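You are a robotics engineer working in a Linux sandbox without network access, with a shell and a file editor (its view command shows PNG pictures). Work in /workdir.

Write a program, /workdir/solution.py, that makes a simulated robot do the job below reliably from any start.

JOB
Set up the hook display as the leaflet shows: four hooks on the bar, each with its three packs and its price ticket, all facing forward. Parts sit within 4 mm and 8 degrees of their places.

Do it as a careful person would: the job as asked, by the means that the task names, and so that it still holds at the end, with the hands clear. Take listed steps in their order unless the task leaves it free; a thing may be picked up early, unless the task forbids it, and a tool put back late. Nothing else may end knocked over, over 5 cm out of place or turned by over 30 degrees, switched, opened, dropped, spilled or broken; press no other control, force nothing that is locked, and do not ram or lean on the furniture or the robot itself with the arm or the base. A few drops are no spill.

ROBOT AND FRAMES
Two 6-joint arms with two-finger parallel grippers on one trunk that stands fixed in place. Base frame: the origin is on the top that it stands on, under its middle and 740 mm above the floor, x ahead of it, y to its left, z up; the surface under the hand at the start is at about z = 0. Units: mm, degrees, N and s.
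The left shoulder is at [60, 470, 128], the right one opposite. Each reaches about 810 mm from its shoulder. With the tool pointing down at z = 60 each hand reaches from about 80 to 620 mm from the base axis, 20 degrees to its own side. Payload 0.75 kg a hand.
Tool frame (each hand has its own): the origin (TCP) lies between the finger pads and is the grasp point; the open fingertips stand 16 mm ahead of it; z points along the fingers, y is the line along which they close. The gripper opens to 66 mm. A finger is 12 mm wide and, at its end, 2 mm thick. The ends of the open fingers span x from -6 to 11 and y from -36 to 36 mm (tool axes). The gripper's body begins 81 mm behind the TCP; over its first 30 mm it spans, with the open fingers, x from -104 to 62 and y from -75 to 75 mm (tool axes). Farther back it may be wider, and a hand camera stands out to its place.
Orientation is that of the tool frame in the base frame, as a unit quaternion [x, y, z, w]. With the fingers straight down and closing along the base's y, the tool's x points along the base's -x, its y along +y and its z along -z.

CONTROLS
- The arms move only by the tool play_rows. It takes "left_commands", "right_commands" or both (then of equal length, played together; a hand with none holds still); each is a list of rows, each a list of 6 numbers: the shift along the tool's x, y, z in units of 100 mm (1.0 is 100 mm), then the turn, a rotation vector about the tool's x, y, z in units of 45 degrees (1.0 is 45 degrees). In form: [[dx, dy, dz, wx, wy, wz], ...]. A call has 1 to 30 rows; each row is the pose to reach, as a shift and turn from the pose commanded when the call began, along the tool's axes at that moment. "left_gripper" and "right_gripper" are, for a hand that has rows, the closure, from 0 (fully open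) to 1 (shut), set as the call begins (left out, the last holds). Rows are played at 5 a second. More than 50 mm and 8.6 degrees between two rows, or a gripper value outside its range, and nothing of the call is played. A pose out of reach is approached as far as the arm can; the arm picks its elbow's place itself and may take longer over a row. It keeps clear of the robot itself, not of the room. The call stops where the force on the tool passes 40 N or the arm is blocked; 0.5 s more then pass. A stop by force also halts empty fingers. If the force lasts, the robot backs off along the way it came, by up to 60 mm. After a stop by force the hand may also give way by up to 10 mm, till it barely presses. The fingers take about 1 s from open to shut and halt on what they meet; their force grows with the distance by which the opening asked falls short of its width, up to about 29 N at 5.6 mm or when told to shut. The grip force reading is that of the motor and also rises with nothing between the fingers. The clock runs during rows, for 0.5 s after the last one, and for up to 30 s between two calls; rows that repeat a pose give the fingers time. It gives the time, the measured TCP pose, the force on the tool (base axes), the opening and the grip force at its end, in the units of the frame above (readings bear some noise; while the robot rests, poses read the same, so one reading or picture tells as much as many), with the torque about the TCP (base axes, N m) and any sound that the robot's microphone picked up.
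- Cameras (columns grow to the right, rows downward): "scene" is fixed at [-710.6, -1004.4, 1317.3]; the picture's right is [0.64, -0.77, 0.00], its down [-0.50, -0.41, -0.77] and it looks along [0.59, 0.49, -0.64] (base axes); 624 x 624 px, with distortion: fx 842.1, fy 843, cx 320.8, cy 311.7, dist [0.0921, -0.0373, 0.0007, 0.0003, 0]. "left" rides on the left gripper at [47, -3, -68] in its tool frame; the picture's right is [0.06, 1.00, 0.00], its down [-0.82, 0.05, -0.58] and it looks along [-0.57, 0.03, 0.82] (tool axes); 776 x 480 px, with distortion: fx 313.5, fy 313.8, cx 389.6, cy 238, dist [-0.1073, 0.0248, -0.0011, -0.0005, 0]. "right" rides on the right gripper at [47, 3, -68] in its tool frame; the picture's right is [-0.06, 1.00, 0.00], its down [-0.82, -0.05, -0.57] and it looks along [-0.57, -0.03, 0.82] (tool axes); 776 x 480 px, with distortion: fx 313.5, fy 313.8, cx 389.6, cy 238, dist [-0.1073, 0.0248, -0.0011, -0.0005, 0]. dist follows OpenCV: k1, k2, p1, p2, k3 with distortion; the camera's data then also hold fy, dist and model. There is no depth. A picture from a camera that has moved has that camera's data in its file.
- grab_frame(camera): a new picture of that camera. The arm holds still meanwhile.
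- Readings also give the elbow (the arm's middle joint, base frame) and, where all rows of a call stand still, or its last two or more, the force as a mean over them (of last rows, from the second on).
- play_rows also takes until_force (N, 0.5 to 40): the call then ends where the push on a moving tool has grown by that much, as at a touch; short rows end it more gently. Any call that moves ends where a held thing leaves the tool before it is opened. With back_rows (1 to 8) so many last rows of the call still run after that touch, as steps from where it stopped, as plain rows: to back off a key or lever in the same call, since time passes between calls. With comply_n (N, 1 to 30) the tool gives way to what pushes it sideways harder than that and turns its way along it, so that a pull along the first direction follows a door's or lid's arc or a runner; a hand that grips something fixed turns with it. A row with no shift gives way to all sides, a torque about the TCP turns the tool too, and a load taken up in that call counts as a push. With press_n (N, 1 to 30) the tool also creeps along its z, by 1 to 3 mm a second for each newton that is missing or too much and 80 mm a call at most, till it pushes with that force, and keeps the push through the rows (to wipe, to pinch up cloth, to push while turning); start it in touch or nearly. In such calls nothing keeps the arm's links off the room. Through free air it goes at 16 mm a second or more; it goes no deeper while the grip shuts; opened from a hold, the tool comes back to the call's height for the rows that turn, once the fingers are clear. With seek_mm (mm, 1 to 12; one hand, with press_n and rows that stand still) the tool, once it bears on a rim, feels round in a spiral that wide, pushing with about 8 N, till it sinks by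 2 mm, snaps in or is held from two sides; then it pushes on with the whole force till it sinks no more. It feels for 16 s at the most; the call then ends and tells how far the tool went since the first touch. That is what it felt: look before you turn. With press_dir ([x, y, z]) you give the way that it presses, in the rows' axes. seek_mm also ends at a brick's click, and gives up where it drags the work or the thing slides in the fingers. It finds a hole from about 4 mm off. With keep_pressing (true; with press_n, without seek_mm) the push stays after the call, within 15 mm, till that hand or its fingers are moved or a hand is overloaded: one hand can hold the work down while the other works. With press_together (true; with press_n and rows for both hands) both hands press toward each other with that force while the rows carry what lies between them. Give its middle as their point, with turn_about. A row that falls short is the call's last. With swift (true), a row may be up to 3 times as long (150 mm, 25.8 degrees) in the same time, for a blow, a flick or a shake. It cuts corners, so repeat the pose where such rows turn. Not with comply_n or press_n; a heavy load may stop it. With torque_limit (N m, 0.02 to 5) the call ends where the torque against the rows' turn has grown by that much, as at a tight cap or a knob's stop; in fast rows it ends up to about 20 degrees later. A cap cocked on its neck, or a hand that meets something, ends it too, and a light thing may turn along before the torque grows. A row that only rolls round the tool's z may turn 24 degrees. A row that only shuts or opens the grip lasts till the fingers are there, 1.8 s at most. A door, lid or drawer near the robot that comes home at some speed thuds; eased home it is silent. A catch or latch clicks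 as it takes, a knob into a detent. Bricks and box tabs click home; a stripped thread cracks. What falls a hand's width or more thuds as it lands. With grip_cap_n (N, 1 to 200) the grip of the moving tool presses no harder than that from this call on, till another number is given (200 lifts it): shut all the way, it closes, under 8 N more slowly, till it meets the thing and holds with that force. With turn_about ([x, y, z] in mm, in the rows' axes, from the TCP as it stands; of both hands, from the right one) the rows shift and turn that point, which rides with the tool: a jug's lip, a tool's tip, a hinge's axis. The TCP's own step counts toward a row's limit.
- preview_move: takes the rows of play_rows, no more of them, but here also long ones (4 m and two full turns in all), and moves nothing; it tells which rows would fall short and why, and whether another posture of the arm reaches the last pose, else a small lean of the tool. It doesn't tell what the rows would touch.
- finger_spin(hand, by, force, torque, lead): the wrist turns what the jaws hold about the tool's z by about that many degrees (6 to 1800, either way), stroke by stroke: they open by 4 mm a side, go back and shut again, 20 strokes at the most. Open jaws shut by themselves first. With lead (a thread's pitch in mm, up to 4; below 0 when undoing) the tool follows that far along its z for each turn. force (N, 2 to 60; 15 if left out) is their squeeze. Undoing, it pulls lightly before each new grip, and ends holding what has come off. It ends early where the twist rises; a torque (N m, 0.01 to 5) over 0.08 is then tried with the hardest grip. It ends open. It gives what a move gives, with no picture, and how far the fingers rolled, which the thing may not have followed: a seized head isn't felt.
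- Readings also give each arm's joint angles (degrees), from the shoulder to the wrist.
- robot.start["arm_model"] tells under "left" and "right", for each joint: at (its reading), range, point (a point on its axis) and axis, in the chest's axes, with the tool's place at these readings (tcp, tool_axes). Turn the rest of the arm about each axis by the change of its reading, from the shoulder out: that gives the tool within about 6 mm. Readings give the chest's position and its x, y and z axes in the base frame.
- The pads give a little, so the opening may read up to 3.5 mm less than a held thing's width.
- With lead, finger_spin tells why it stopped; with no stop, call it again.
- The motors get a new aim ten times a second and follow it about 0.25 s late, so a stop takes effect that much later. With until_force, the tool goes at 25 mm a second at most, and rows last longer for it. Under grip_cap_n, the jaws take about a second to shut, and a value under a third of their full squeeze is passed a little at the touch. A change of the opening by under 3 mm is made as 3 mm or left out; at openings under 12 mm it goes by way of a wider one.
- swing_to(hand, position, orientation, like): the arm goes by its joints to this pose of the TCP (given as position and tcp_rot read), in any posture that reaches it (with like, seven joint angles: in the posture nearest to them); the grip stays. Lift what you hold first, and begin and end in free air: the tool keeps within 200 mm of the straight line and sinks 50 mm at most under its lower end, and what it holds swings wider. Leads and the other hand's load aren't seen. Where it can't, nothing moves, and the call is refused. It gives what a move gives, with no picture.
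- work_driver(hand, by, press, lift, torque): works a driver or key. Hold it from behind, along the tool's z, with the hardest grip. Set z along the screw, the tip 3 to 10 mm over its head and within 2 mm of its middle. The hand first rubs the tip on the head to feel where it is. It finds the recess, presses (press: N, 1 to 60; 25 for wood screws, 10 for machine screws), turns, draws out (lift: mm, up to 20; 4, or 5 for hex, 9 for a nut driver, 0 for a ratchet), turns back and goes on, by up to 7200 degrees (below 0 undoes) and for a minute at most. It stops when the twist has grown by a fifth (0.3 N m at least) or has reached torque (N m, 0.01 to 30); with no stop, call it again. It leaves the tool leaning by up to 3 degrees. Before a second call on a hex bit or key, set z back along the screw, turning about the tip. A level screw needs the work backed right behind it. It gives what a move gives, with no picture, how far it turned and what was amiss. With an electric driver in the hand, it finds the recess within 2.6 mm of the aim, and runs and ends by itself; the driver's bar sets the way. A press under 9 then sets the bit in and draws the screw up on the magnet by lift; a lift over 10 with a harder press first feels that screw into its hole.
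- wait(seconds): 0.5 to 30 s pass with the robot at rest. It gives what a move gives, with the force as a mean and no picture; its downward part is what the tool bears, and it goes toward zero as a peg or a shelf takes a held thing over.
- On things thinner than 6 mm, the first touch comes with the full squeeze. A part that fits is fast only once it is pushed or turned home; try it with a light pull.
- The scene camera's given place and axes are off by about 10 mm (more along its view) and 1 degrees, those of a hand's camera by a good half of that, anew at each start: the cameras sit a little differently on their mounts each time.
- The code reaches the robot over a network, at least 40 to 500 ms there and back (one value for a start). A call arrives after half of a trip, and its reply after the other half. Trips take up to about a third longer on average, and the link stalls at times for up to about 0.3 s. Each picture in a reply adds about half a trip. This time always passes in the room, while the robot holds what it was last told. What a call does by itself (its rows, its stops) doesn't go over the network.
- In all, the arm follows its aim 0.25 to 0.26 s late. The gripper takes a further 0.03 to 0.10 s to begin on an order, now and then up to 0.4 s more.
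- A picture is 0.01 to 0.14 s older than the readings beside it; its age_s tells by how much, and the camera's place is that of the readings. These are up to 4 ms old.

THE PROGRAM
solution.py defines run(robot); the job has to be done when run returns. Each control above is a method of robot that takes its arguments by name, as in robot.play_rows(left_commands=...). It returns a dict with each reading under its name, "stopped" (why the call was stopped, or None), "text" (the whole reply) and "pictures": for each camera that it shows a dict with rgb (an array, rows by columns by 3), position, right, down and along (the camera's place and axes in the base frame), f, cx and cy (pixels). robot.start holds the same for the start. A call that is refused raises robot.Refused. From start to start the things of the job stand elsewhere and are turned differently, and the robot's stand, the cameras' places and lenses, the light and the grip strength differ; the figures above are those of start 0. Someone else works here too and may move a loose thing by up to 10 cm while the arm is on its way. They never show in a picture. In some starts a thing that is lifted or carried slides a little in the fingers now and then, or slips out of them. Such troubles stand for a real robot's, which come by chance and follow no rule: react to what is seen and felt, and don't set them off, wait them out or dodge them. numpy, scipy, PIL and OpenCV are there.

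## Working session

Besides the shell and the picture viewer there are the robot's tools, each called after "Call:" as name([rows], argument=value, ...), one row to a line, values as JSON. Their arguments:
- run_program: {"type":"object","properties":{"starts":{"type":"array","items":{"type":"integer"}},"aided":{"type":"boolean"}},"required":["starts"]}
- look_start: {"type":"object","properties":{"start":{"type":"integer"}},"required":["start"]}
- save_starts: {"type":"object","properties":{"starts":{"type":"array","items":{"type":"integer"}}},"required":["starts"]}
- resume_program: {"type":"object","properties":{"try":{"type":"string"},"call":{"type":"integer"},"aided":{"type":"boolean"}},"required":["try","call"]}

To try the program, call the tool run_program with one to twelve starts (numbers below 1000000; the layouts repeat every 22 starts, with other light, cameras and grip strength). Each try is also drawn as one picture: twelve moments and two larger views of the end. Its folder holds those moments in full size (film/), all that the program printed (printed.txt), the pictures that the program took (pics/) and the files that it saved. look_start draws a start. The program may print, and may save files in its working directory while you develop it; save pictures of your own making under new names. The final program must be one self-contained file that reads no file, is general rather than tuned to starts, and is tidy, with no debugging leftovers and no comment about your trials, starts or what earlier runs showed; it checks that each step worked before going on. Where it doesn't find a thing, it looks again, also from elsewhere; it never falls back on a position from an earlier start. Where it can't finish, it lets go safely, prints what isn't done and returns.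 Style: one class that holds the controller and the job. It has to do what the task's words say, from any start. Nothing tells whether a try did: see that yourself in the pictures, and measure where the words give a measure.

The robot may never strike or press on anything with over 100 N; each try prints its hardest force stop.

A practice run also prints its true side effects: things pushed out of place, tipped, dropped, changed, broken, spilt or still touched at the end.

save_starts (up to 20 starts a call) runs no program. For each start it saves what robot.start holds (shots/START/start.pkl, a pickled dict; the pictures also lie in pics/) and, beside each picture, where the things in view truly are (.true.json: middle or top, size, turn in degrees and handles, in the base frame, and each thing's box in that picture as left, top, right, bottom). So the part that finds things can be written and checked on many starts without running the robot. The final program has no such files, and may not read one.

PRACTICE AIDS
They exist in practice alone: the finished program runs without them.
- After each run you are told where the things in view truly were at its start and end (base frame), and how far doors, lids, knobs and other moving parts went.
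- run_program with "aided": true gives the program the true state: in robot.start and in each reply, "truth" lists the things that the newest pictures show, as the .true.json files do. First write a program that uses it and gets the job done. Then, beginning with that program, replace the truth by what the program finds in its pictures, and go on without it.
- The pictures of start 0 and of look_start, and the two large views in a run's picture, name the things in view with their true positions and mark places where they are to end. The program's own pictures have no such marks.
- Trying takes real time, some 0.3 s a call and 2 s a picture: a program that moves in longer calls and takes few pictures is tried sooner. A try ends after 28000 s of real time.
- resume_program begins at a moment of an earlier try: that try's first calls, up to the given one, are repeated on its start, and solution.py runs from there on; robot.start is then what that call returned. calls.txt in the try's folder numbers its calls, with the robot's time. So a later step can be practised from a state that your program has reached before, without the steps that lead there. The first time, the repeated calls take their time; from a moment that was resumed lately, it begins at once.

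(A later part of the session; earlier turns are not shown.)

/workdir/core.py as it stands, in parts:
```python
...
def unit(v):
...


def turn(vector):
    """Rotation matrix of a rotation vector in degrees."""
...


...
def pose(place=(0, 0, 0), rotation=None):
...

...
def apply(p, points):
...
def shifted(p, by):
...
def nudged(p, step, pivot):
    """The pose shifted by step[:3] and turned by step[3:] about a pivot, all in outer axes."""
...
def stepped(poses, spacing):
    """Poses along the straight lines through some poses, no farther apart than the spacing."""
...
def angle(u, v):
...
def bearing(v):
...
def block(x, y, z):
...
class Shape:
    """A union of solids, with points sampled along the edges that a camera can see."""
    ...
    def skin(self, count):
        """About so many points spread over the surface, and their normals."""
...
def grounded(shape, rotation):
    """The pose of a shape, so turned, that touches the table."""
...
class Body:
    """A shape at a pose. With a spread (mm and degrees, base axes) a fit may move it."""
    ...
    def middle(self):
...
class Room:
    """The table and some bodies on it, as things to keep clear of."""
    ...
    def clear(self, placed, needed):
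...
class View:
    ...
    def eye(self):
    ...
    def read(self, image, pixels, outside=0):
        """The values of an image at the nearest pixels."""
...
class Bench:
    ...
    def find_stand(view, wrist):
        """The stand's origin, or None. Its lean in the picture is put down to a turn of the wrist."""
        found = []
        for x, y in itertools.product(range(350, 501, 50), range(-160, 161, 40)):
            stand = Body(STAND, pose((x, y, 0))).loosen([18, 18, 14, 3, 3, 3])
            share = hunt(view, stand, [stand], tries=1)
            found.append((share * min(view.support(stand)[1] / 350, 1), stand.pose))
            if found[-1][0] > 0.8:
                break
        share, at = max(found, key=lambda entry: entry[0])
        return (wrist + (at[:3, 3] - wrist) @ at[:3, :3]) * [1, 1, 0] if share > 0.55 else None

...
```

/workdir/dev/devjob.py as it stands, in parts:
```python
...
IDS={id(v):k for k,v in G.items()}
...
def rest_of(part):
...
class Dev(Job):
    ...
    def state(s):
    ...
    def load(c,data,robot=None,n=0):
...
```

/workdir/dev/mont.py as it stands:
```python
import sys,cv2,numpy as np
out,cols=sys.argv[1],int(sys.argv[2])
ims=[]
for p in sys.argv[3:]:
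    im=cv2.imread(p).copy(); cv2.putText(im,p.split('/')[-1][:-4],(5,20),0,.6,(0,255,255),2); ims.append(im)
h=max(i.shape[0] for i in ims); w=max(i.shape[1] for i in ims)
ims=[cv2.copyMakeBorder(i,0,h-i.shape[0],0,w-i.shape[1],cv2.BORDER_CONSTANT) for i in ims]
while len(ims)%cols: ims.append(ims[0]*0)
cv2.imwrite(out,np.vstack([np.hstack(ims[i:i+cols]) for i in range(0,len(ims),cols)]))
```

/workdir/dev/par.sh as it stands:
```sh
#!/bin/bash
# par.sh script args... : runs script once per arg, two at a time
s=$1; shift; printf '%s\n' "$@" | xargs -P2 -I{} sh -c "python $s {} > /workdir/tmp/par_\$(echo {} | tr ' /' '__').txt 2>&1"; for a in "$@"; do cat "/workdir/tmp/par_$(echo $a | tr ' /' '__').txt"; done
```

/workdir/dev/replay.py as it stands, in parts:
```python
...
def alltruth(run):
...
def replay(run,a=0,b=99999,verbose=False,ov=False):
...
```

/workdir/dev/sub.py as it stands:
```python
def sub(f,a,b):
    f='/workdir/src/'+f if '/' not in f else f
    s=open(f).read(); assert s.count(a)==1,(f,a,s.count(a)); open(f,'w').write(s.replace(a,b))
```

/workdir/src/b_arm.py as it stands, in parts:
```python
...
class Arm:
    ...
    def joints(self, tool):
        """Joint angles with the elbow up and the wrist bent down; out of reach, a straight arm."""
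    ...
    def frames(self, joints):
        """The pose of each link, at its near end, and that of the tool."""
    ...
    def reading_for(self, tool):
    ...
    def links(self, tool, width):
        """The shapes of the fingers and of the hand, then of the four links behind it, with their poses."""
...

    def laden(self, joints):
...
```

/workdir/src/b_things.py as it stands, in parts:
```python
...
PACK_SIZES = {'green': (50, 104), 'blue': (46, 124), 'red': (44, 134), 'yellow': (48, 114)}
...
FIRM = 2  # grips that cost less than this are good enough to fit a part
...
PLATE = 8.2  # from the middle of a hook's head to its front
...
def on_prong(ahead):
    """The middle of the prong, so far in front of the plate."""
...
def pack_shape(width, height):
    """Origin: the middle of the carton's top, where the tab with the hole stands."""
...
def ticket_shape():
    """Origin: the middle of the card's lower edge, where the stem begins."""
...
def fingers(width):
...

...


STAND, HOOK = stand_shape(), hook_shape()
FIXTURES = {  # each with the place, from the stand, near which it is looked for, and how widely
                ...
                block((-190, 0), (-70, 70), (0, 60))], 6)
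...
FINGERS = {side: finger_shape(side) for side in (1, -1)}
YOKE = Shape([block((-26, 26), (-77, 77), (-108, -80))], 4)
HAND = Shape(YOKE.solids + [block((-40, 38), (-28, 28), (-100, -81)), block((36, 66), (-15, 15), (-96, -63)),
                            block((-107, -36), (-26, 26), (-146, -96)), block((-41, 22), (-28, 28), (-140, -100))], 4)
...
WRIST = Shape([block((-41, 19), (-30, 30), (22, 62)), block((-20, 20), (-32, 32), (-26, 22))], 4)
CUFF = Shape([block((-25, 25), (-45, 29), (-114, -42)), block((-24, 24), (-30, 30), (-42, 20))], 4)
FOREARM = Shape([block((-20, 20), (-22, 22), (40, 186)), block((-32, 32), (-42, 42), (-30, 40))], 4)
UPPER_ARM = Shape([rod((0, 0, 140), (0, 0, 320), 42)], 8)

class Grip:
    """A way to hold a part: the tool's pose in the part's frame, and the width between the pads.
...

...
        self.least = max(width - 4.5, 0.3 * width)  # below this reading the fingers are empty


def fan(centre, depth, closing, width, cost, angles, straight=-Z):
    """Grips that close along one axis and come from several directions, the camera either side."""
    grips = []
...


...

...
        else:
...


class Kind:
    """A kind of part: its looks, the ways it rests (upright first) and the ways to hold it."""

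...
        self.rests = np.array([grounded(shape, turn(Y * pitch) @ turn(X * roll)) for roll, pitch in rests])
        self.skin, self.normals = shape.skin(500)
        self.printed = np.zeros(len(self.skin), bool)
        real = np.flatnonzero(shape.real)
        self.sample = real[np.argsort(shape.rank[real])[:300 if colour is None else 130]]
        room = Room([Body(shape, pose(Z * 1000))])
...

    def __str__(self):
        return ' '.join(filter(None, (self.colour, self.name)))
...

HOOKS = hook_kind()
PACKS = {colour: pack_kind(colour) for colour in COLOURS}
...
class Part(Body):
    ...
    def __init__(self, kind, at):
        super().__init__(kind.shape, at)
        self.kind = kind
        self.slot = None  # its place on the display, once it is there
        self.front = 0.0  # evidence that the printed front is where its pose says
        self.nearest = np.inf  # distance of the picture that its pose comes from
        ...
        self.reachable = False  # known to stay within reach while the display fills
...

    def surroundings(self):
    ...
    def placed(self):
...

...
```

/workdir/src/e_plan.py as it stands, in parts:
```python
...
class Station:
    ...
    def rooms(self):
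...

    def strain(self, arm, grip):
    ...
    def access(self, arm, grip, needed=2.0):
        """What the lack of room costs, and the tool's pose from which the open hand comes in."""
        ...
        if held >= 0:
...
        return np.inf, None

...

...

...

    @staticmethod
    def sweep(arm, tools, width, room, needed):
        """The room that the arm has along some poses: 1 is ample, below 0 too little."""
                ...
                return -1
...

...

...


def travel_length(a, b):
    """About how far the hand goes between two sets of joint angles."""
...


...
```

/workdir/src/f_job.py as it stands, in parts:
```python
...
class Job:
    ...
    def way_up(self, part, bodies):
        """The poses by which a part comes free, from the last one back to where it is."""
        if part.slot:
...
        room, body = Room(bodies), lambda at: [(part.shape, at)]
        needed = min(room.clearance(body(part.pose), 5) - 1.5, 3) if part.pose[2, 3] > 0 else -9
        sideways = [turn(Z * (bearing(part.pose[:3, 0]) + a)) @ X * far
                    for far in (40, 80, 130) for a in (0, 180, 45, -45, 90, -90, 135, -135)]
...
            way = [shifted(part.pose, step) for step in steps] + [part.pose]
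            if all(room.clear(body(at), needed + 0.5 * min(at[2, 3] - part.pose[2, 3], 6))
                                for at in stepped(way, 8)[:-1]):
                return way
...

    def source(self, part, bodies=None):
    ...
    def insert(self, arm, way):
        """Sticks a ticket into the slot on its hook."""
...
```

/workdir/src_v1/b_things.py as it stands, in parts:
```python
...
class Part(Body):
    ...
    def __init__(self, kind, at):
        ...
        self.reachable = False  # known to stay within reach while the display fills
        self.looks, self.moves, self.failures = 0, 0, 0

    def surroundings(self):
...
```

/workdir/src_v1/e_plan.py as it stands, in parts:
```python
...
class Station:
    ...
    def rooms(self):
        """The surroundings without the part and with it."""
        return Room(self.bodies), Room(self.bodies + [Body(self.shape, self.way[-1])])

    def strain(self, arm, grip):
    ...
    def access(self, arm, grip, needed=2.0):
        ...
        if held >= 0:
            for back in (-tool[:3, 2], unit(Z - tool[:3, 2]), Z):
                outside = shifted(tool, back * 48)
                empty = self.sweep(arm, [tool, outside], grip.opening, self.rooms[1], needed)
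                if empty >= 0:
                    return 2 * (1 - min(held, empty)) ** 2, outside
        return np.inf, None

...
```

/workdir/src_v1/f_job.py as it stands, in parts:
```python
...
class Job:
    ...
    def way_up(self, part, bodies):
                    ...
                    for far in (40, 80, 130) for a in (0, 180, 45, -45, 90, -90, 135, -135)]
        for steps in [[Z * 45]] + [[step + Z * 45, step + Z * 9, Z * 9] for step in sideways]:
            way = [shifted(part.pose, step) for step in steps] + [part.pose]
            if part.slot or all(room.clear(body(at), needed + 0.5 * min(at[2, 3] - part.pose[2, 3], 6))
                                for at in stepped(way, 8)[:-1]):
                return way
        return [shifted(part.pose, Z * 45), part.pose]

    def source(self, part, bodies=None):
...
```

```bash
cd /workdir && python - <<'E'
import sys; sys.path.insert(0,'dev')
from sub import sub
s=open('src/b_things.py').read()
a=s.index('class Grip:'); b=s.index('HOOKS = hook_kind()')
s=s[:a]+'''class Grip:
    """A way to hold a part: the tool's pose in the part's frame, and the width between the pads.
    Fingers that meet the part askew may turn it as they close, till the tool's pose is squared."""

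    def __init__(self, tip, axes, width, cost, skew=(0, 0, 0), play=22):
        self.tool = pose(tip - axes @ FINGERTIP, axes)
        self.squared = nudged(self.tool, np.r_[0, 0, 0, skew], tip)
        self.skew, self.cost = np.linalg.norm(skew), cost
        slant = math.radians(min(self.skew, 60))
        self.width = width / math.cos(slant) + 14 * math.tan(slant)
        self.opening = min(self.width + play, 66)
        self.least = max(width - 4.5, 0.3 * width)  # below this reading the fingers are empty


def fan(centre, depth, closing, width, cost, angles, straight=-Z):
    """Grips that close along one axis and come from several directions, the camera either side."""
    grips = []
    for a, side in itertools.product(angles, (1, -1)):
        approach = turn(closing * -a) @ straight
        axes = np.array([np.cross(closing * side, approach), closing * side, approach]).T
        grips.append(Grip(centre + approach * depth, axes, width, cost + 0.2 * (side < 0) + min(abs(a - 10), 90) / 60))
    return grips


class Hold(collections.namedtuple('Hold', 'low high normal width skew')):
    """Two opposite faces, or a rod along x if there is no normal, that fingers can pinch: the box
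    where their tips may be, and how far askew they may come."""

    def grip(self, shares, axes):
        closing = axes[:, 1]
        if self.normal is None:
            tip, normal = self.low + (self.high - self.low) * shares[0] + 4 * axes[:, 2], unit(closing * [0, 1, 1])
        else:
            tip, normal = self.low + np.subtract(self.high, self.low) * shares, self.normal * np.sign(closing @ self.normal)
        skew = angle(closing, normal)
        return Grip(tip, axes, self.width, FIRM + 0.5 + skew / 20, unit(np.cross(closing, normal)) * skew, 13)


class Kind:
    """A kind of part: its looks, the ways it rests (upright first) and the ways to hold it."""

    def __init__(self, name, colour, shape, rests, grips, holds, squeeze):
        self.name, self.colour, self.shape, self.holds, self.squeeze = name, colour, shape, holds, squeeze
        self.rests = np.array([grounded(shape, turn(Y * pitch) @ turn(X * roll)) for roll, pitch in rests])
        self.skin, self.normals = shape.skin(500)
        self.printed = np.zeros(len(self.skin), bool)
        real = np.flatnonzero(shape.real)
        self.sample = real[np.argsort(shape.rank[real])[:300 if colour is None else 130]]
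        room = Room([Body(shape, pose(Z * 1000))])
        self.grips = [grip for grip in grips if room.clear(
            [(part, pose(Z * 1000) @ grip.tool @ at) for part, at in fingers(grip.opening) + [(HAND, np.eye(4))]], 4)]

    def __str__(self):
        return ' '.join(filter(None, (self.colour, self.name)))


def hook_kind():
    around = range(-180, 180, 15)
    grips = (fan((0, 0, 12), 5.5, Y, 30, 0, range(-20, 56, 5)) + fan((0, 0, 5), 3, Y, 30, 0.5, around)
             + fan((0, 0, 6), 5, X, 2 * PLATE, 1, around))
    for a in range(0, 360, 30):
        grips += fan(on_prong(30), 6, turn(X * a) @ Y, 5.2, 2.5, (-30, 0, 30), turn(X * a) @ -Z)
    holds = [Hold((-3, 0, -9), (3, 0, 9), Y, 30, 14), Hold((0, -7, -9), (0, 7, 9), X, 2 * PLATE, 35),
             Hold(on_prong(12), on_prong(82), None, 5.2, 30)]
    return Kind('hook', None, HOOK, [(0, -8.7), (90, 0), (-90, 0), (0, 0), (180, -13), (0, 48)], grips, holds, 200)


def pack_kind(colour):
    width, height = PACK_SIZES[colour]
    around, half = range(-120, 121, 15), width / 2
    grips = (fan((0, 0, -6), 8, Y, width, 0.3, range(-40, 41, 5)) + fan((0, 0, -16), 6, Y, width, 0, around)
             + fan((0, 0, -14), 8, X, 26, 1, around))
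    for side in (1, -1):
        grips += fan((0, side * (half - 9), 26), 7, X, 2, 3, range(-60, 61, 15))
        grips += fan((0, side * (half - 10), -16), 6, X, 26, 1.2, [side * a for a in range(45, 121, 15)])
    holds = [Hold((0, 9 - half, 8), (0, half - 9, 25), X, 2, 40), Hold((-5, 0, 42 - height), (5, 0, -9), Y, width, 12),
             Hold((0, 13 - half, 42 - height), (0, half - 13, -9), X, 26, 25)]
    kind = Kind('pack', colour, pack_shape(width, height), [(0, 0), (0, 90), (90, 0)], grips, holds, 12)
    kind.printed = (abs(kind.normals[:, 0]) > 0.9) & (kind.skin[:, 2] < 0)
    return kind


def ticket_kind(colour):
    grips = [grip for y in (0, -17, 17) for grip in fan((0, y, 22), 8, X, 3, abs(y) / 40, range(-60, 61, 10))]
    holds = [Hold((0, -24, 6), (0, 24, 27), X, 3, 15)]
    kind = Kind('ticket', colour, ticket_shape(), [(0, 90)], grips, holds, 200)
    kind.printed = (abs(kind.normals[:, 0]) > 0.9) & (kind.skin[:, 2] > 0)
    return kind


'''+s[b:]
open('src/b_things.py','w').write(s)
sub('b_things.py',"FINGERS = {side","FINGERTIP = np.array([2.5, 0, 16])  # its middle, in tool axes\nFINGERS = {side")
sub('b_things.py',"WRIST = Shape(","SPINE = Shape([block((-3, 3), (-3, 3), (-200, 10))], 4)  # the hand's middle line\nWRIST = Shape(")
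sub('b_things.py',"        self.looks, self.moves, self.failures = 0, 0, 0\n","        self.grips = []  # those found for where it is now, beyond the usual ones\n        self.looks, self.moves, self.searches, self.failures = 0, 0, 0, 0\n")
sub('b_things.py',"return self.slot is not None and self.slot.kind is self.kind","return self.slot is not None and self.slot.kind is self.kind and self.pose[0, 0] > 0")
sub('e_plan.py',"""            for back in (-tool[:3, 2], unit(Z - tool[:3, 2]), Z):
                outside = shifted(tool, back * 48)
                empty = self.sweep(arm, [tool, outside], grip.opening, self.rooms[1], needed)
                if empty >= 0:
                    return 2 * (1 - min(held, empty)) ** 2, outside
""","""            for far, back in itertools.product((48, 28), (-tool[:3, 2], unit(Z - tool[:3, 2]), Z)):
                outside = shifted(tool, back * far)
                empty = self.sweep(arm, [tool, outside], grip.opening, self.rooms[0], needed)
                if empty >= 0 and self.frees([tool, outside], grip.opening, needed):
                    return 2.5 * (1 - min(held, empty)) ** 2 + (48 - far) / 40, outside
""")
sub('e_plan.py','''        """The surroundings without the part and with it."""
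        return Room(self.bodies), Room(self.bodies + [Body(self.shape, self.way[-1])])
''','''        """The surroundings, and the part by itself."""
        return Room(self.bodies), Room([Body(self.shape, self.way[-1])])
''')
sub('e_plan.py','''    @staticmethod
    def sweep(''','''    def frees(self, tools, width, needed):
        """Whether the open hand passes the part along some poses."""
        return all(self.rooms[1].clear(hand(tool, width), needed) for tool in stepped(tools, 10))

    def rate(self, arm, grip):
        """A measure, in mm, of the room that a grip leaves; below zero where there is none."""
        tool, least, lacking = self.way[-1] @ grip.tool, 13.0, 0.0
        for at in (tool, self.way[0] @ grip.tool, shifted(tool, tool[:3, 2] * -28)):
            links, slack = arm.links(at, grip.opening), arm.slack(arm.joints(arm.reading_for(at)))
            if slack < -4 or not self.rooms[0].clear([(SPINE, at)] + links[3:], -1):
                return -np.inf
            gaps = [distance for distance, _ in self.rooms[0].gaps(links, 13)] + [3 * slack - 3]
            if at is tool:
                gaps += [4 * distance - 5 for distance, _ in self.rooms[1].gaps(links[:3], 4.5)]
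            least, lacking = min(least, *gaps), lacking + sum(min(distance, 0) for distance in gaps)
        return least + 0.3 * lacking - 0.1 * grip.skew

    @staticmethod
    def sweep(''')
sub('e_plan.py','''def travel_length(''','''def improvise(station, arm, holds, dice):
    """Searches all ways to pinch a part at a station for those that leave an arm the most room."""
    def rated(hold, shares, axes):
        grip = hold.grip(shares, axes)
        return station.rate(arm, grip) if grip.skew < hold.skew else -np.inf, hold, shares, axes, grip

    at, found = station.way[-1], []
    turns = Rotation.random(12000, rng=dice).as_matrix()
    ahead = turns[:, :, 2] @ at[:3, :3].T
    wrists = apply(at, station.shape.middle) - ahead * (arm.hand + 16) - arm.shoulder
    for axes in turns[(ahead[:, 2] < 0) & (np.linalg.norm(wrists, axis=1) < arm.upper + arm.fore + 30)][:3000]:
        found.append(rated(holds[dice.integers(len(holds))], dice.uniform(size=3), axes))
    for count, step in ((24, 7), (12, 4), (6, 2.5), (6, 1.2)):
        found = sorted((entry for entry in found if entry[0] > -np.inf), key=lambda entry: -entry[0])[:count]
        for k, _ in itertools.product(range(len(found)), range(25)):
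            worth, hold, shares, axes, _ = found[k]
            tried = rated(hold, np.clip(shares + dice.normal(size=3) * step / 25, 0, 1), turn(dice.normal(size=3) * step) @ axes)
            if tried[0] > worth:
                found[k] = tried
    return [grip for worth, *_, grip in found if worth > -2]


def travel_length(''')
sub('b_things.py','''STAND, HOOK = ''','''def hand(tool, width):
    return [(shape, tool @ at) for shape, at in fingers(width)] + [(HAND, tool)]


STAND, HOOK = ''')
sub('b_things.py','''        self.grips = [grip for grip in grips if room.clear(
            [(part, pose(Z * 1000) @ grip.tool @ at) for part, at in fingers(grip.opening) + [(HAND, np.eye(4))]], 4)]
''','''        self.grips = [grip for grip in grips if room.clear(hand(shifted(grip.tool, Z * 1000), grip.opening), 4)]
''')
sub('b_arm.py','''        frames = self.frames(self.joints(tool))
        return ([(shape, tool @ at) for shape, at in fingers(width)] + [(HAND, tool)]
                + list(zip((WRIST, CUFF, FOREARM, UPPER_ARM), frames[4:0:-1])))
''','''        return hand(tool, width) + list(zip((WRIST, CUFF, FOREARM, UPPER_ARM), self.frames(self.joints(tool))[4:0:-1]))
''')
sub('f_job.py',"""        for steps in [[Z * 45]] + [[step + Z * 45, step + Z * 9, Z * 9] for step in sideways]:""","""        for steps in [[Z * 25]] + [[step + Z * 25, step + Z * 9, Z * 9] for step in sideways]:""")
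sub('f_job.py',"""            if part.slot or all(room.clear""","""            if all(room.clear""")
sub('f_job.py',"""        return [shifted(part.pose, Z * 45), part.pose]
""","""        return [shifted(part.pose, Z * 25), part.pose]
""")
sub('f_job.py','''        room, body = Room(bodies), lambda at: [(part.shape, at)]
''','''        if part.slot:
            way = part.slot.way()
            return [shifted(part.pose, (at - way[-1])[:3, 3]) for at in way]
        room, body = Room(bodies), lambda at: [(part.shape, at)]
''')
E
dev/build.sh; cat > dev/opt.py <<'E'
from devjob import *
from dry import state
for a in sys.argv[1:]:
    L,x,y=map(int,a.split(',')); s=Dev.load(state(L)); B=s.bench
    p=min(B.parts,key=lambda p:np.linalg.norm(p.middle[:2]-(x,y))); st=s.source(p,B.fixed); t0=time.process_time()
    res=[]
    for arm in s.arms:
        for g in improvise(st,arm,p.kind.holds,s.dice):
            t=p.pose@g.tool; w=st.rate(arm,g)
            res.append((w,f'   w{g.least:.0f} {arm.name} worth {w:.1f} access {st.access(arm,g)[0]:.1f} skew {g.skew:.0f} app {t[:3,2]} clos {t[:3,1]} q {arm.joints(t).round()}'))
    print(L,p.kind,(p.middle-B.origin)[:2].round(),'n',len(res),'t %.0f'%(time.process_time()-t0),(st.way[0]-p.pose)[:3,3])
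    for r in sorted(res)[::-1][:2]: print(r[1])
E
time dev/par.sh dev/opt.py 1,459,50 2,391,-26 2,509,16 3,425,161 4,432,4 7,530,62 9,507,-81 10,630,2 11,547,-14 15,471,0 16,566,-52 21,483,26
```

```text
1 yellow pack [70. 10.] n 12 t 10 [ 0.  0. 25.]
   w44 left worth 12.3 access 0.0 skew 7 app [-0.4 -0.9 -0.2] clos [ 0.9 -0.4 -0. ] q [-25.  62.  60. -83.  81. 120.]
   w44 left worth 12.3 access 0.0 skew 7 app [-0.4 -0.9 -0.3] clos [ 0.9 -0.4 -0. ] q [-25.  62.  59. -79.  80. 119.]
2 hook [-45.  -2.] n 12 t 20 [ 0.  0. 25.]
   w12 right worth 12.1 access 0.0 skew 7 app [ 0.7  0.5 -0.5] clos [-0.7  0.7 -0.1] q [  53.   35.  106. -150.   23.  151.]
   w12 right worth 12.1 access 0.0 skew 9 app [ 0.7  0.5 -0.5] clos [-0.6  0.8 -0. ] q [  54.   35.  105. -140.   22.  150.]
2 hook [73. 40.] n 6 t 7 [ 0.  0. 25.]
   w12 left worth 10.5 access 0.0 skew 25 app [-0.4 -0.6 -0.7] clos [-0.5  0.8 -0.4] q [-28.  75.  20. -47.  93. -50.]
   w12 left worth 10.4 access 0.0 skew 26 app [-0.4 -0.6 -0.7] clos [-0.4  0.8 -0.4] q [-28.  75.  18. -43.  91. -45.]
3 hook [-13. 180.] n 12 t 20 [ 0.  0. 25.]
   w2 left worth 7.9 access 0.3 skew 0 app [ 0.4 -0.2 -0.9] clos [-0.4 -0.9  0. ] q [-46.  25. 107.  20.  26. 142.]
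   w2 left worth 7.8 access 0.3 skew 0 app [ 0.5 -0.2 -0.9] clos [-0.4 -0.9 -0. ] q [-47.  24. 111.  33.  21. 129.]
4 yellow pack [47. 70.] n 12 t 12 [ 0.  0. 25.]
   w1 left worth 10.7 access 0.0 skew 23 app [-0.3 -0.5 -0.8] clos [ 0.4 -0.8  0.3] q [-39.  64.  22. -35.  90. 118.]
   w1 left worth 10.7 access 0.0 skew 23 app [-0.3 -0.5 -0.8] clos [ 0.3 -0.9  0.4] q [-39.  63.  23. -33.  89. 127.]
7 hook [ 92. 175.] n 6 t 7 [ 0.  0. 25.]
   w12 left worth 10.1 access 0.1 skew 29 app [ 0.1 -0.5 -0.9] clos [-0.5  0.7 -0.5] q [-37.  68.  25. -21.  64. -64.]
   w12 left worth 9.9 access 0.0 skew 31 app [ 0.  -0.6 -0.8] clos [-0.6  0.7 -0.5] q [-35.  70.  23. -30.  68. -62.]
9 hook [ 71. -55.] n 0 t 5 [ 0.  0. 25.]
10 yellow pack [191. -85.] n 8 t 6 [ 0.  0. 25.]
   w1 left worth 11.1 access 0.6 skew 19 app [ 0.6 -0.3 -0.7] clos [ 0.3  0.9 -0.2] q [-43.  64.  27.  17.  45. -40.]
   w1 right worth 11.1 access 0.7 skew 19 app [ 0.6  0.3 -0.7] clos [-0.1  0.9  0.3] q [ 44.  69.  16. -16.  53.  48.]
11 hook [109.   5.] n 7 t 6 [ 0.  0. 25.]
   w12 left worth 11.5 access 0.0 skew 15 app [ 0.3 -0.9 -0.4] clos [ 0.9  0.4 -0.2] q [-30.  63.  52. -81.  39.  88.]
   w12 left worth 11.4 access 0.0 skew 16 app [ 0.2 -0.9 -0.5] clos [ 1.   0.3 -0.1] q [-29.  65.  49. -74.  42.  92.]
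15 yellow pack [34. 22.] n 0 t 13 [ 0.  0. 25.]
16 hook [124.  67.] n 11 t 9 [ 0.  0. 25.]
   w12 right worth 11.3 access 0.0 skew 7 app [ 0.3  0.3 -0.9] clos [-0.6  0.8  0. ] q [33. 61. 38.  6. 55. -8.]
   w12 right worth 10.6 access 0.0 skew 9 app [ 0.3  0.3 -0.9] clos [-0.6  0.8  0. ] q [34. 62. 35.  4. 58. -4.]
21 yellow pack [ 52. -51.] n 5 t 12 [ 0.  0. 25.]
   w1 left worth 2.8 access 0.6 skew 39 app [-0.2 -0.6 -0.8] clos [ 0.7  0.4 -0.5] q [-34.  68.  18. -39.  84.  19.]
   w1 left worth 0.6 access 1.6 skew 33 app [-0.2 -0.5 -0.8] clos [ 0.7  0.5 -0.5] q [-36.  68.  14. -32.  87.  13.]
real	1m16.148s
user	2m16.186s
sys	0m1.210s
```

```bash
cd /workdir && python - <<'E'
import sys; sys.path.insert(0,'dev')
from devjob import *
from dry import state
from plot import plot
import replay
ims=[]
for L,x,y,run in ((9,507,-81,'013_start31'),(15,471,0,'014_start37'),(21,483,26,'014_start43'),(3,425,161,'013_start25')):
    s=Dev.load(state(L)); B=s.bench; T=replay.alltruth(run)
    g=[t for t in T if t['name']=='green price ticket'][0]; o=np.array([g['centre'][0]+23,g['centre'][1]+413,0])
    p=min(B.parts,key=lambda p:np.linalg.norm(p.middle[:2]-(x,y)))
    t=min(T,key=lambda t:np.linalg.norm(t['centre']-o-(p.middle-B.origin)))
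    print(L,'origin',B.origin,o,p.kind,p.middle-B.origin,round(bearing(p.pose[:3,0])),B.rest_of(p),'| true',t['name'],t['centre']-o,t['yaw']-90,t.get('tilt'),'leaflet',B.fixtures['leaflet'].pose[:3,3]-B.origin)
E
python dev/see.py 013_start31 507 -81 20 3; cp tmp/m.jpg tmp/a.jpg; python dev/see.py 014_start37 471 0 60 3; cp tmp/m.jpg tmp/b.jpg;  python dev/see.py 013_start25 425 161 20 3; python dev/mont.py tmp/m.jpg 1 tmp/a.jpg tmp/b.jpg tmp/m.jpg; echo done
```

```text
9 origin [436.6 -25.5  -0. ] [435. -15.   0.] hook [ 70.5 -55.5  19.4] 135 3 | true display hook [ 71. -58.  23.] -45.0 0 leaflet [  75.2 -376.6   -0. ]
15 origin [436.5 -22.2  -0. ] [435. -15.   0.] yellow pack [34.3 22.2 57. ] 8 0 | true scourer pack [-60.  -6.  52.] -160.0 0 leaflet [  85.4 -414.2   -1.3]
21 origin [431.5  76.7   0. ] [435.  85.   0.] yellow pack [ 51.5 -50.8  56.5] 52 0 | true scourer pack [-58.  -7.  52.] -262.0 0 leaflet [  72.9 -423.4   -1.1]
3 origin [438.4 -18.9   0. ] [435. -15.   0.] hook [-13.3 180.2  23.1] -25 3 | true display hook [-12. 181.  23.] -206.0 0 leaflet [  97.5 -403.5   -0.1]
done
```

View /workdir/tmp/m.jpg

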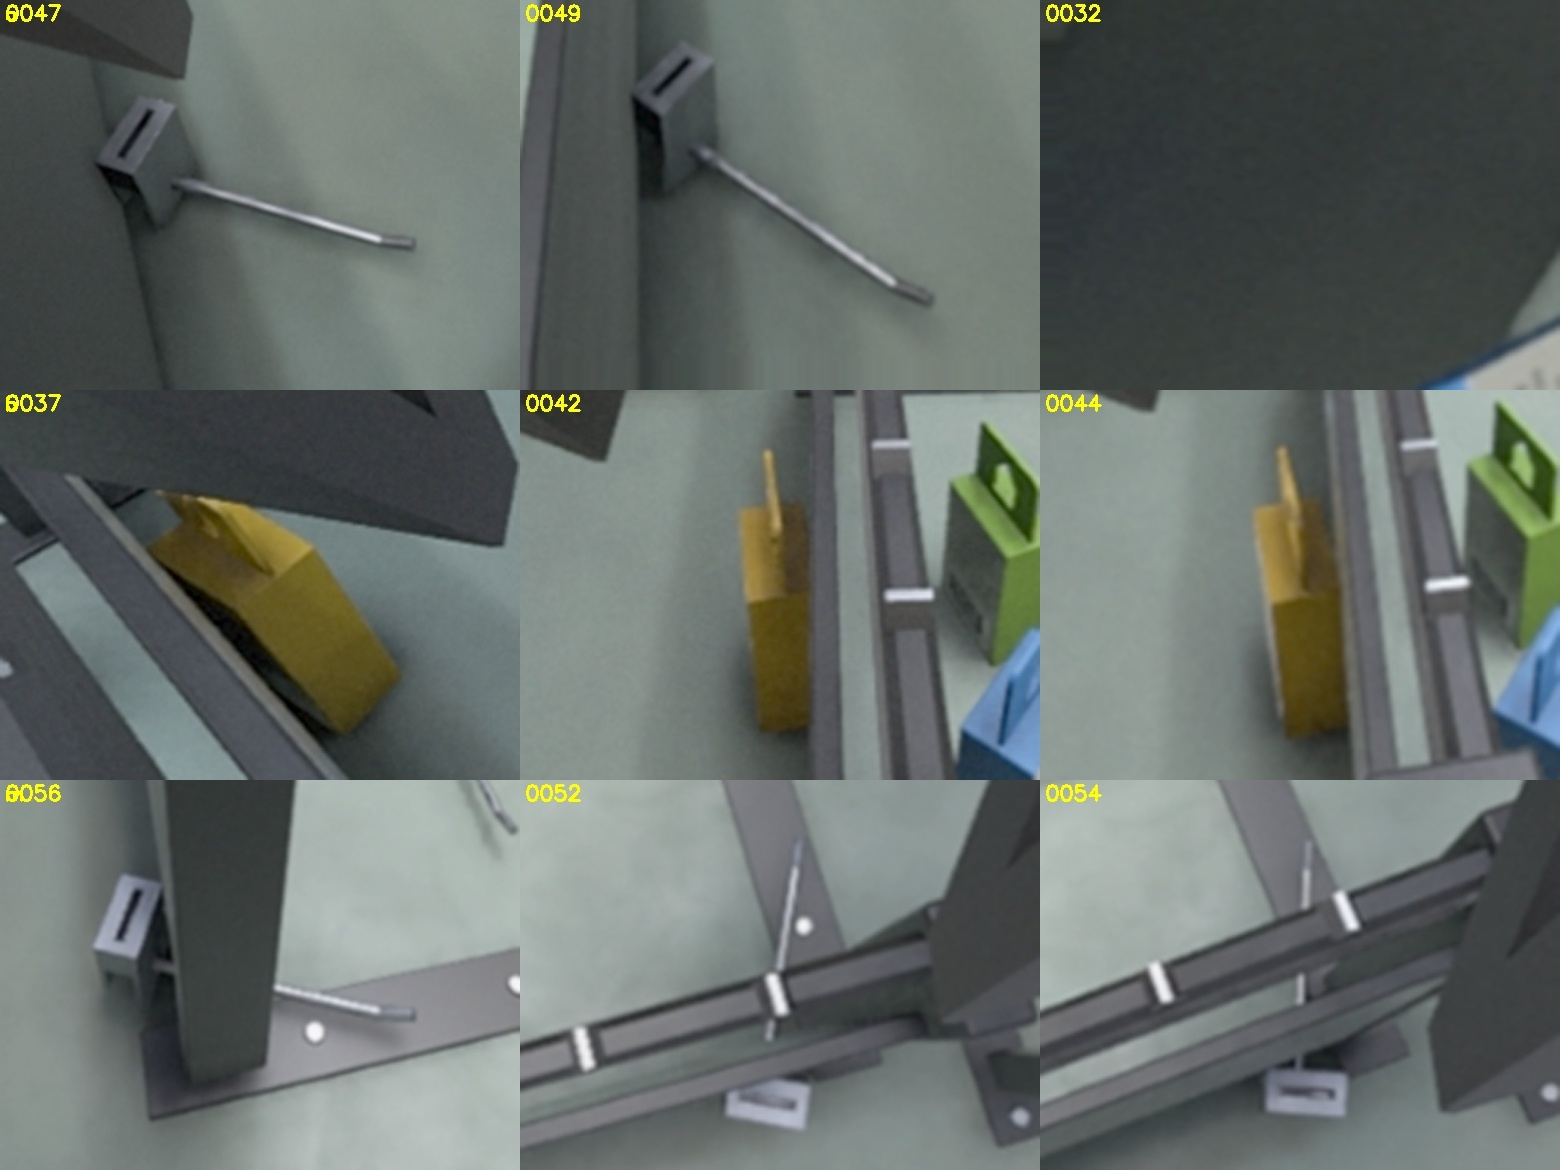

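```bash
cd /workdir && python - <<'E'
import sys; sys.path.insert(0,'dev')
from sub import sub
sub('b_things.py',"X, 2 * PLATE, 35),","X, 2 * PLATE, 40),")
sub('b_things.py',"on_prong(82), None, 5.2, 30)]","on_prong(90), None, 5.2, 55)]")
sub('b_things.py',"X, 2, 40), Hold","X, 2, 52), Hold")
s=open('src/e_plan.py').read()
a=s.index('    at, found = station.way[-1], []'); b=s.index('    for count, step in')
s=s[:a]+'''    found = []
    for axes in Rotation.random(9000, rng=dice).as_matrix():
        hold, shares = holds[dice.integers(len(holds))], dice.uniform(size=3)
        if len(found) < 2400 and station.way[-1][2, :3] @ axes[:, 2] < 0 and \\
                station.admits(arm, station.way[-1] @ hold.grip(shares, axes).tool):
            found += [rated(hold, shares, axes @ turn(Z * roll)) for roll in range(0, 360, 20)]
'''+s[b:]
open('src/e_plan.py','w').write(s)
sub('e_plan.py','''    def rate(self, arm, grip):''','''    def admits(self, arm, tool):
        """Whether the arm, from its elbow to the middle line of its hand, fits at a pose."""
        return (arm.slack(arm.joints(tool) * [1, 1, 1, 1, 1, 0]) > -4
                and self.rooms[0].clear([(SPINE, tool)] + arm.links(tool, 0)[3:], -1))

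    def rate(self, arm, grip):''')
sub('e_plan.py','''            links, slack = arm.links(at, grip.opening), arm.slack(arm.joints(arm.reading_for(at)))
            if slack < -4 or not self.rooms[0].clear([(SPINE, at)] + links[3:], -1):
                return -np.inf
''','''            if lacking < -40 or not self.admits(arm, at):
                return -np.inf
            links, slack = arm.links(at, grip.opening), arm.slack(arm.joints(arm.reading_for(at)))
''')
E
dev/build.sh; time dev/par.sh dev/opt.py 9,507,-81 15,471,0 21,483,26 2,509,16
```

```text
9 hook [ 71. -55.] n 5 t 8 [ 0.  0. 25.]
   w2 right worth -1.0 access 2.5 skew 31 app [ 0.1  0.2 -1. ] clos [0.2 1.  0.2] q [35. 61. 41.  5. 68. 48.]
   w2 right worth -1.1 access 2.2 skew 36 app [ 0.1  0.2 -1. ] clos [0.1 1.  0.2] q [35. 60. 41.  5. 68. 42.]
15 yellow pack [34. 22.] n 0 t 20 [ 0.  0. 25.]
21 yellow pack [ 52. -51.] n 12 t 21 [ 0.  0. 25.]
   w1 left worth 8.4 access 0.0 skew 46 app [-0.3 -0.7 -0.7] clos [ 0.7  0.4 -0.6] q [-32.  69.  18. -47.  86.  21.]
   w1 left worth 8.3 access 0.0 skew 47 app [-0.3 -0.7 -0.7] clos [ 0.7  0.4 -0.7] q [-32.  69.  19. -48.  85.  20.]
2 hook [73. 40.] n 6 t 9 [ 0.  0. 25.]
   w12 left worth 10.5 access 0.0 skew 25 app [-0.4 -0.6 -0.7] clos [-0.5  0.8 -0.3] q [-28.  75.  19. -42.  90. -53.]
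   w12 left worth 10.5 access 0.0 skew 25 app [-0.4 -0.6 -0.7] clos [-0.5  0.8 -0.4] q [-28.  76.  16. -43.  93. -51.]
real	0m31.543s
user	1m0.219s
sys	0m0.446s
```

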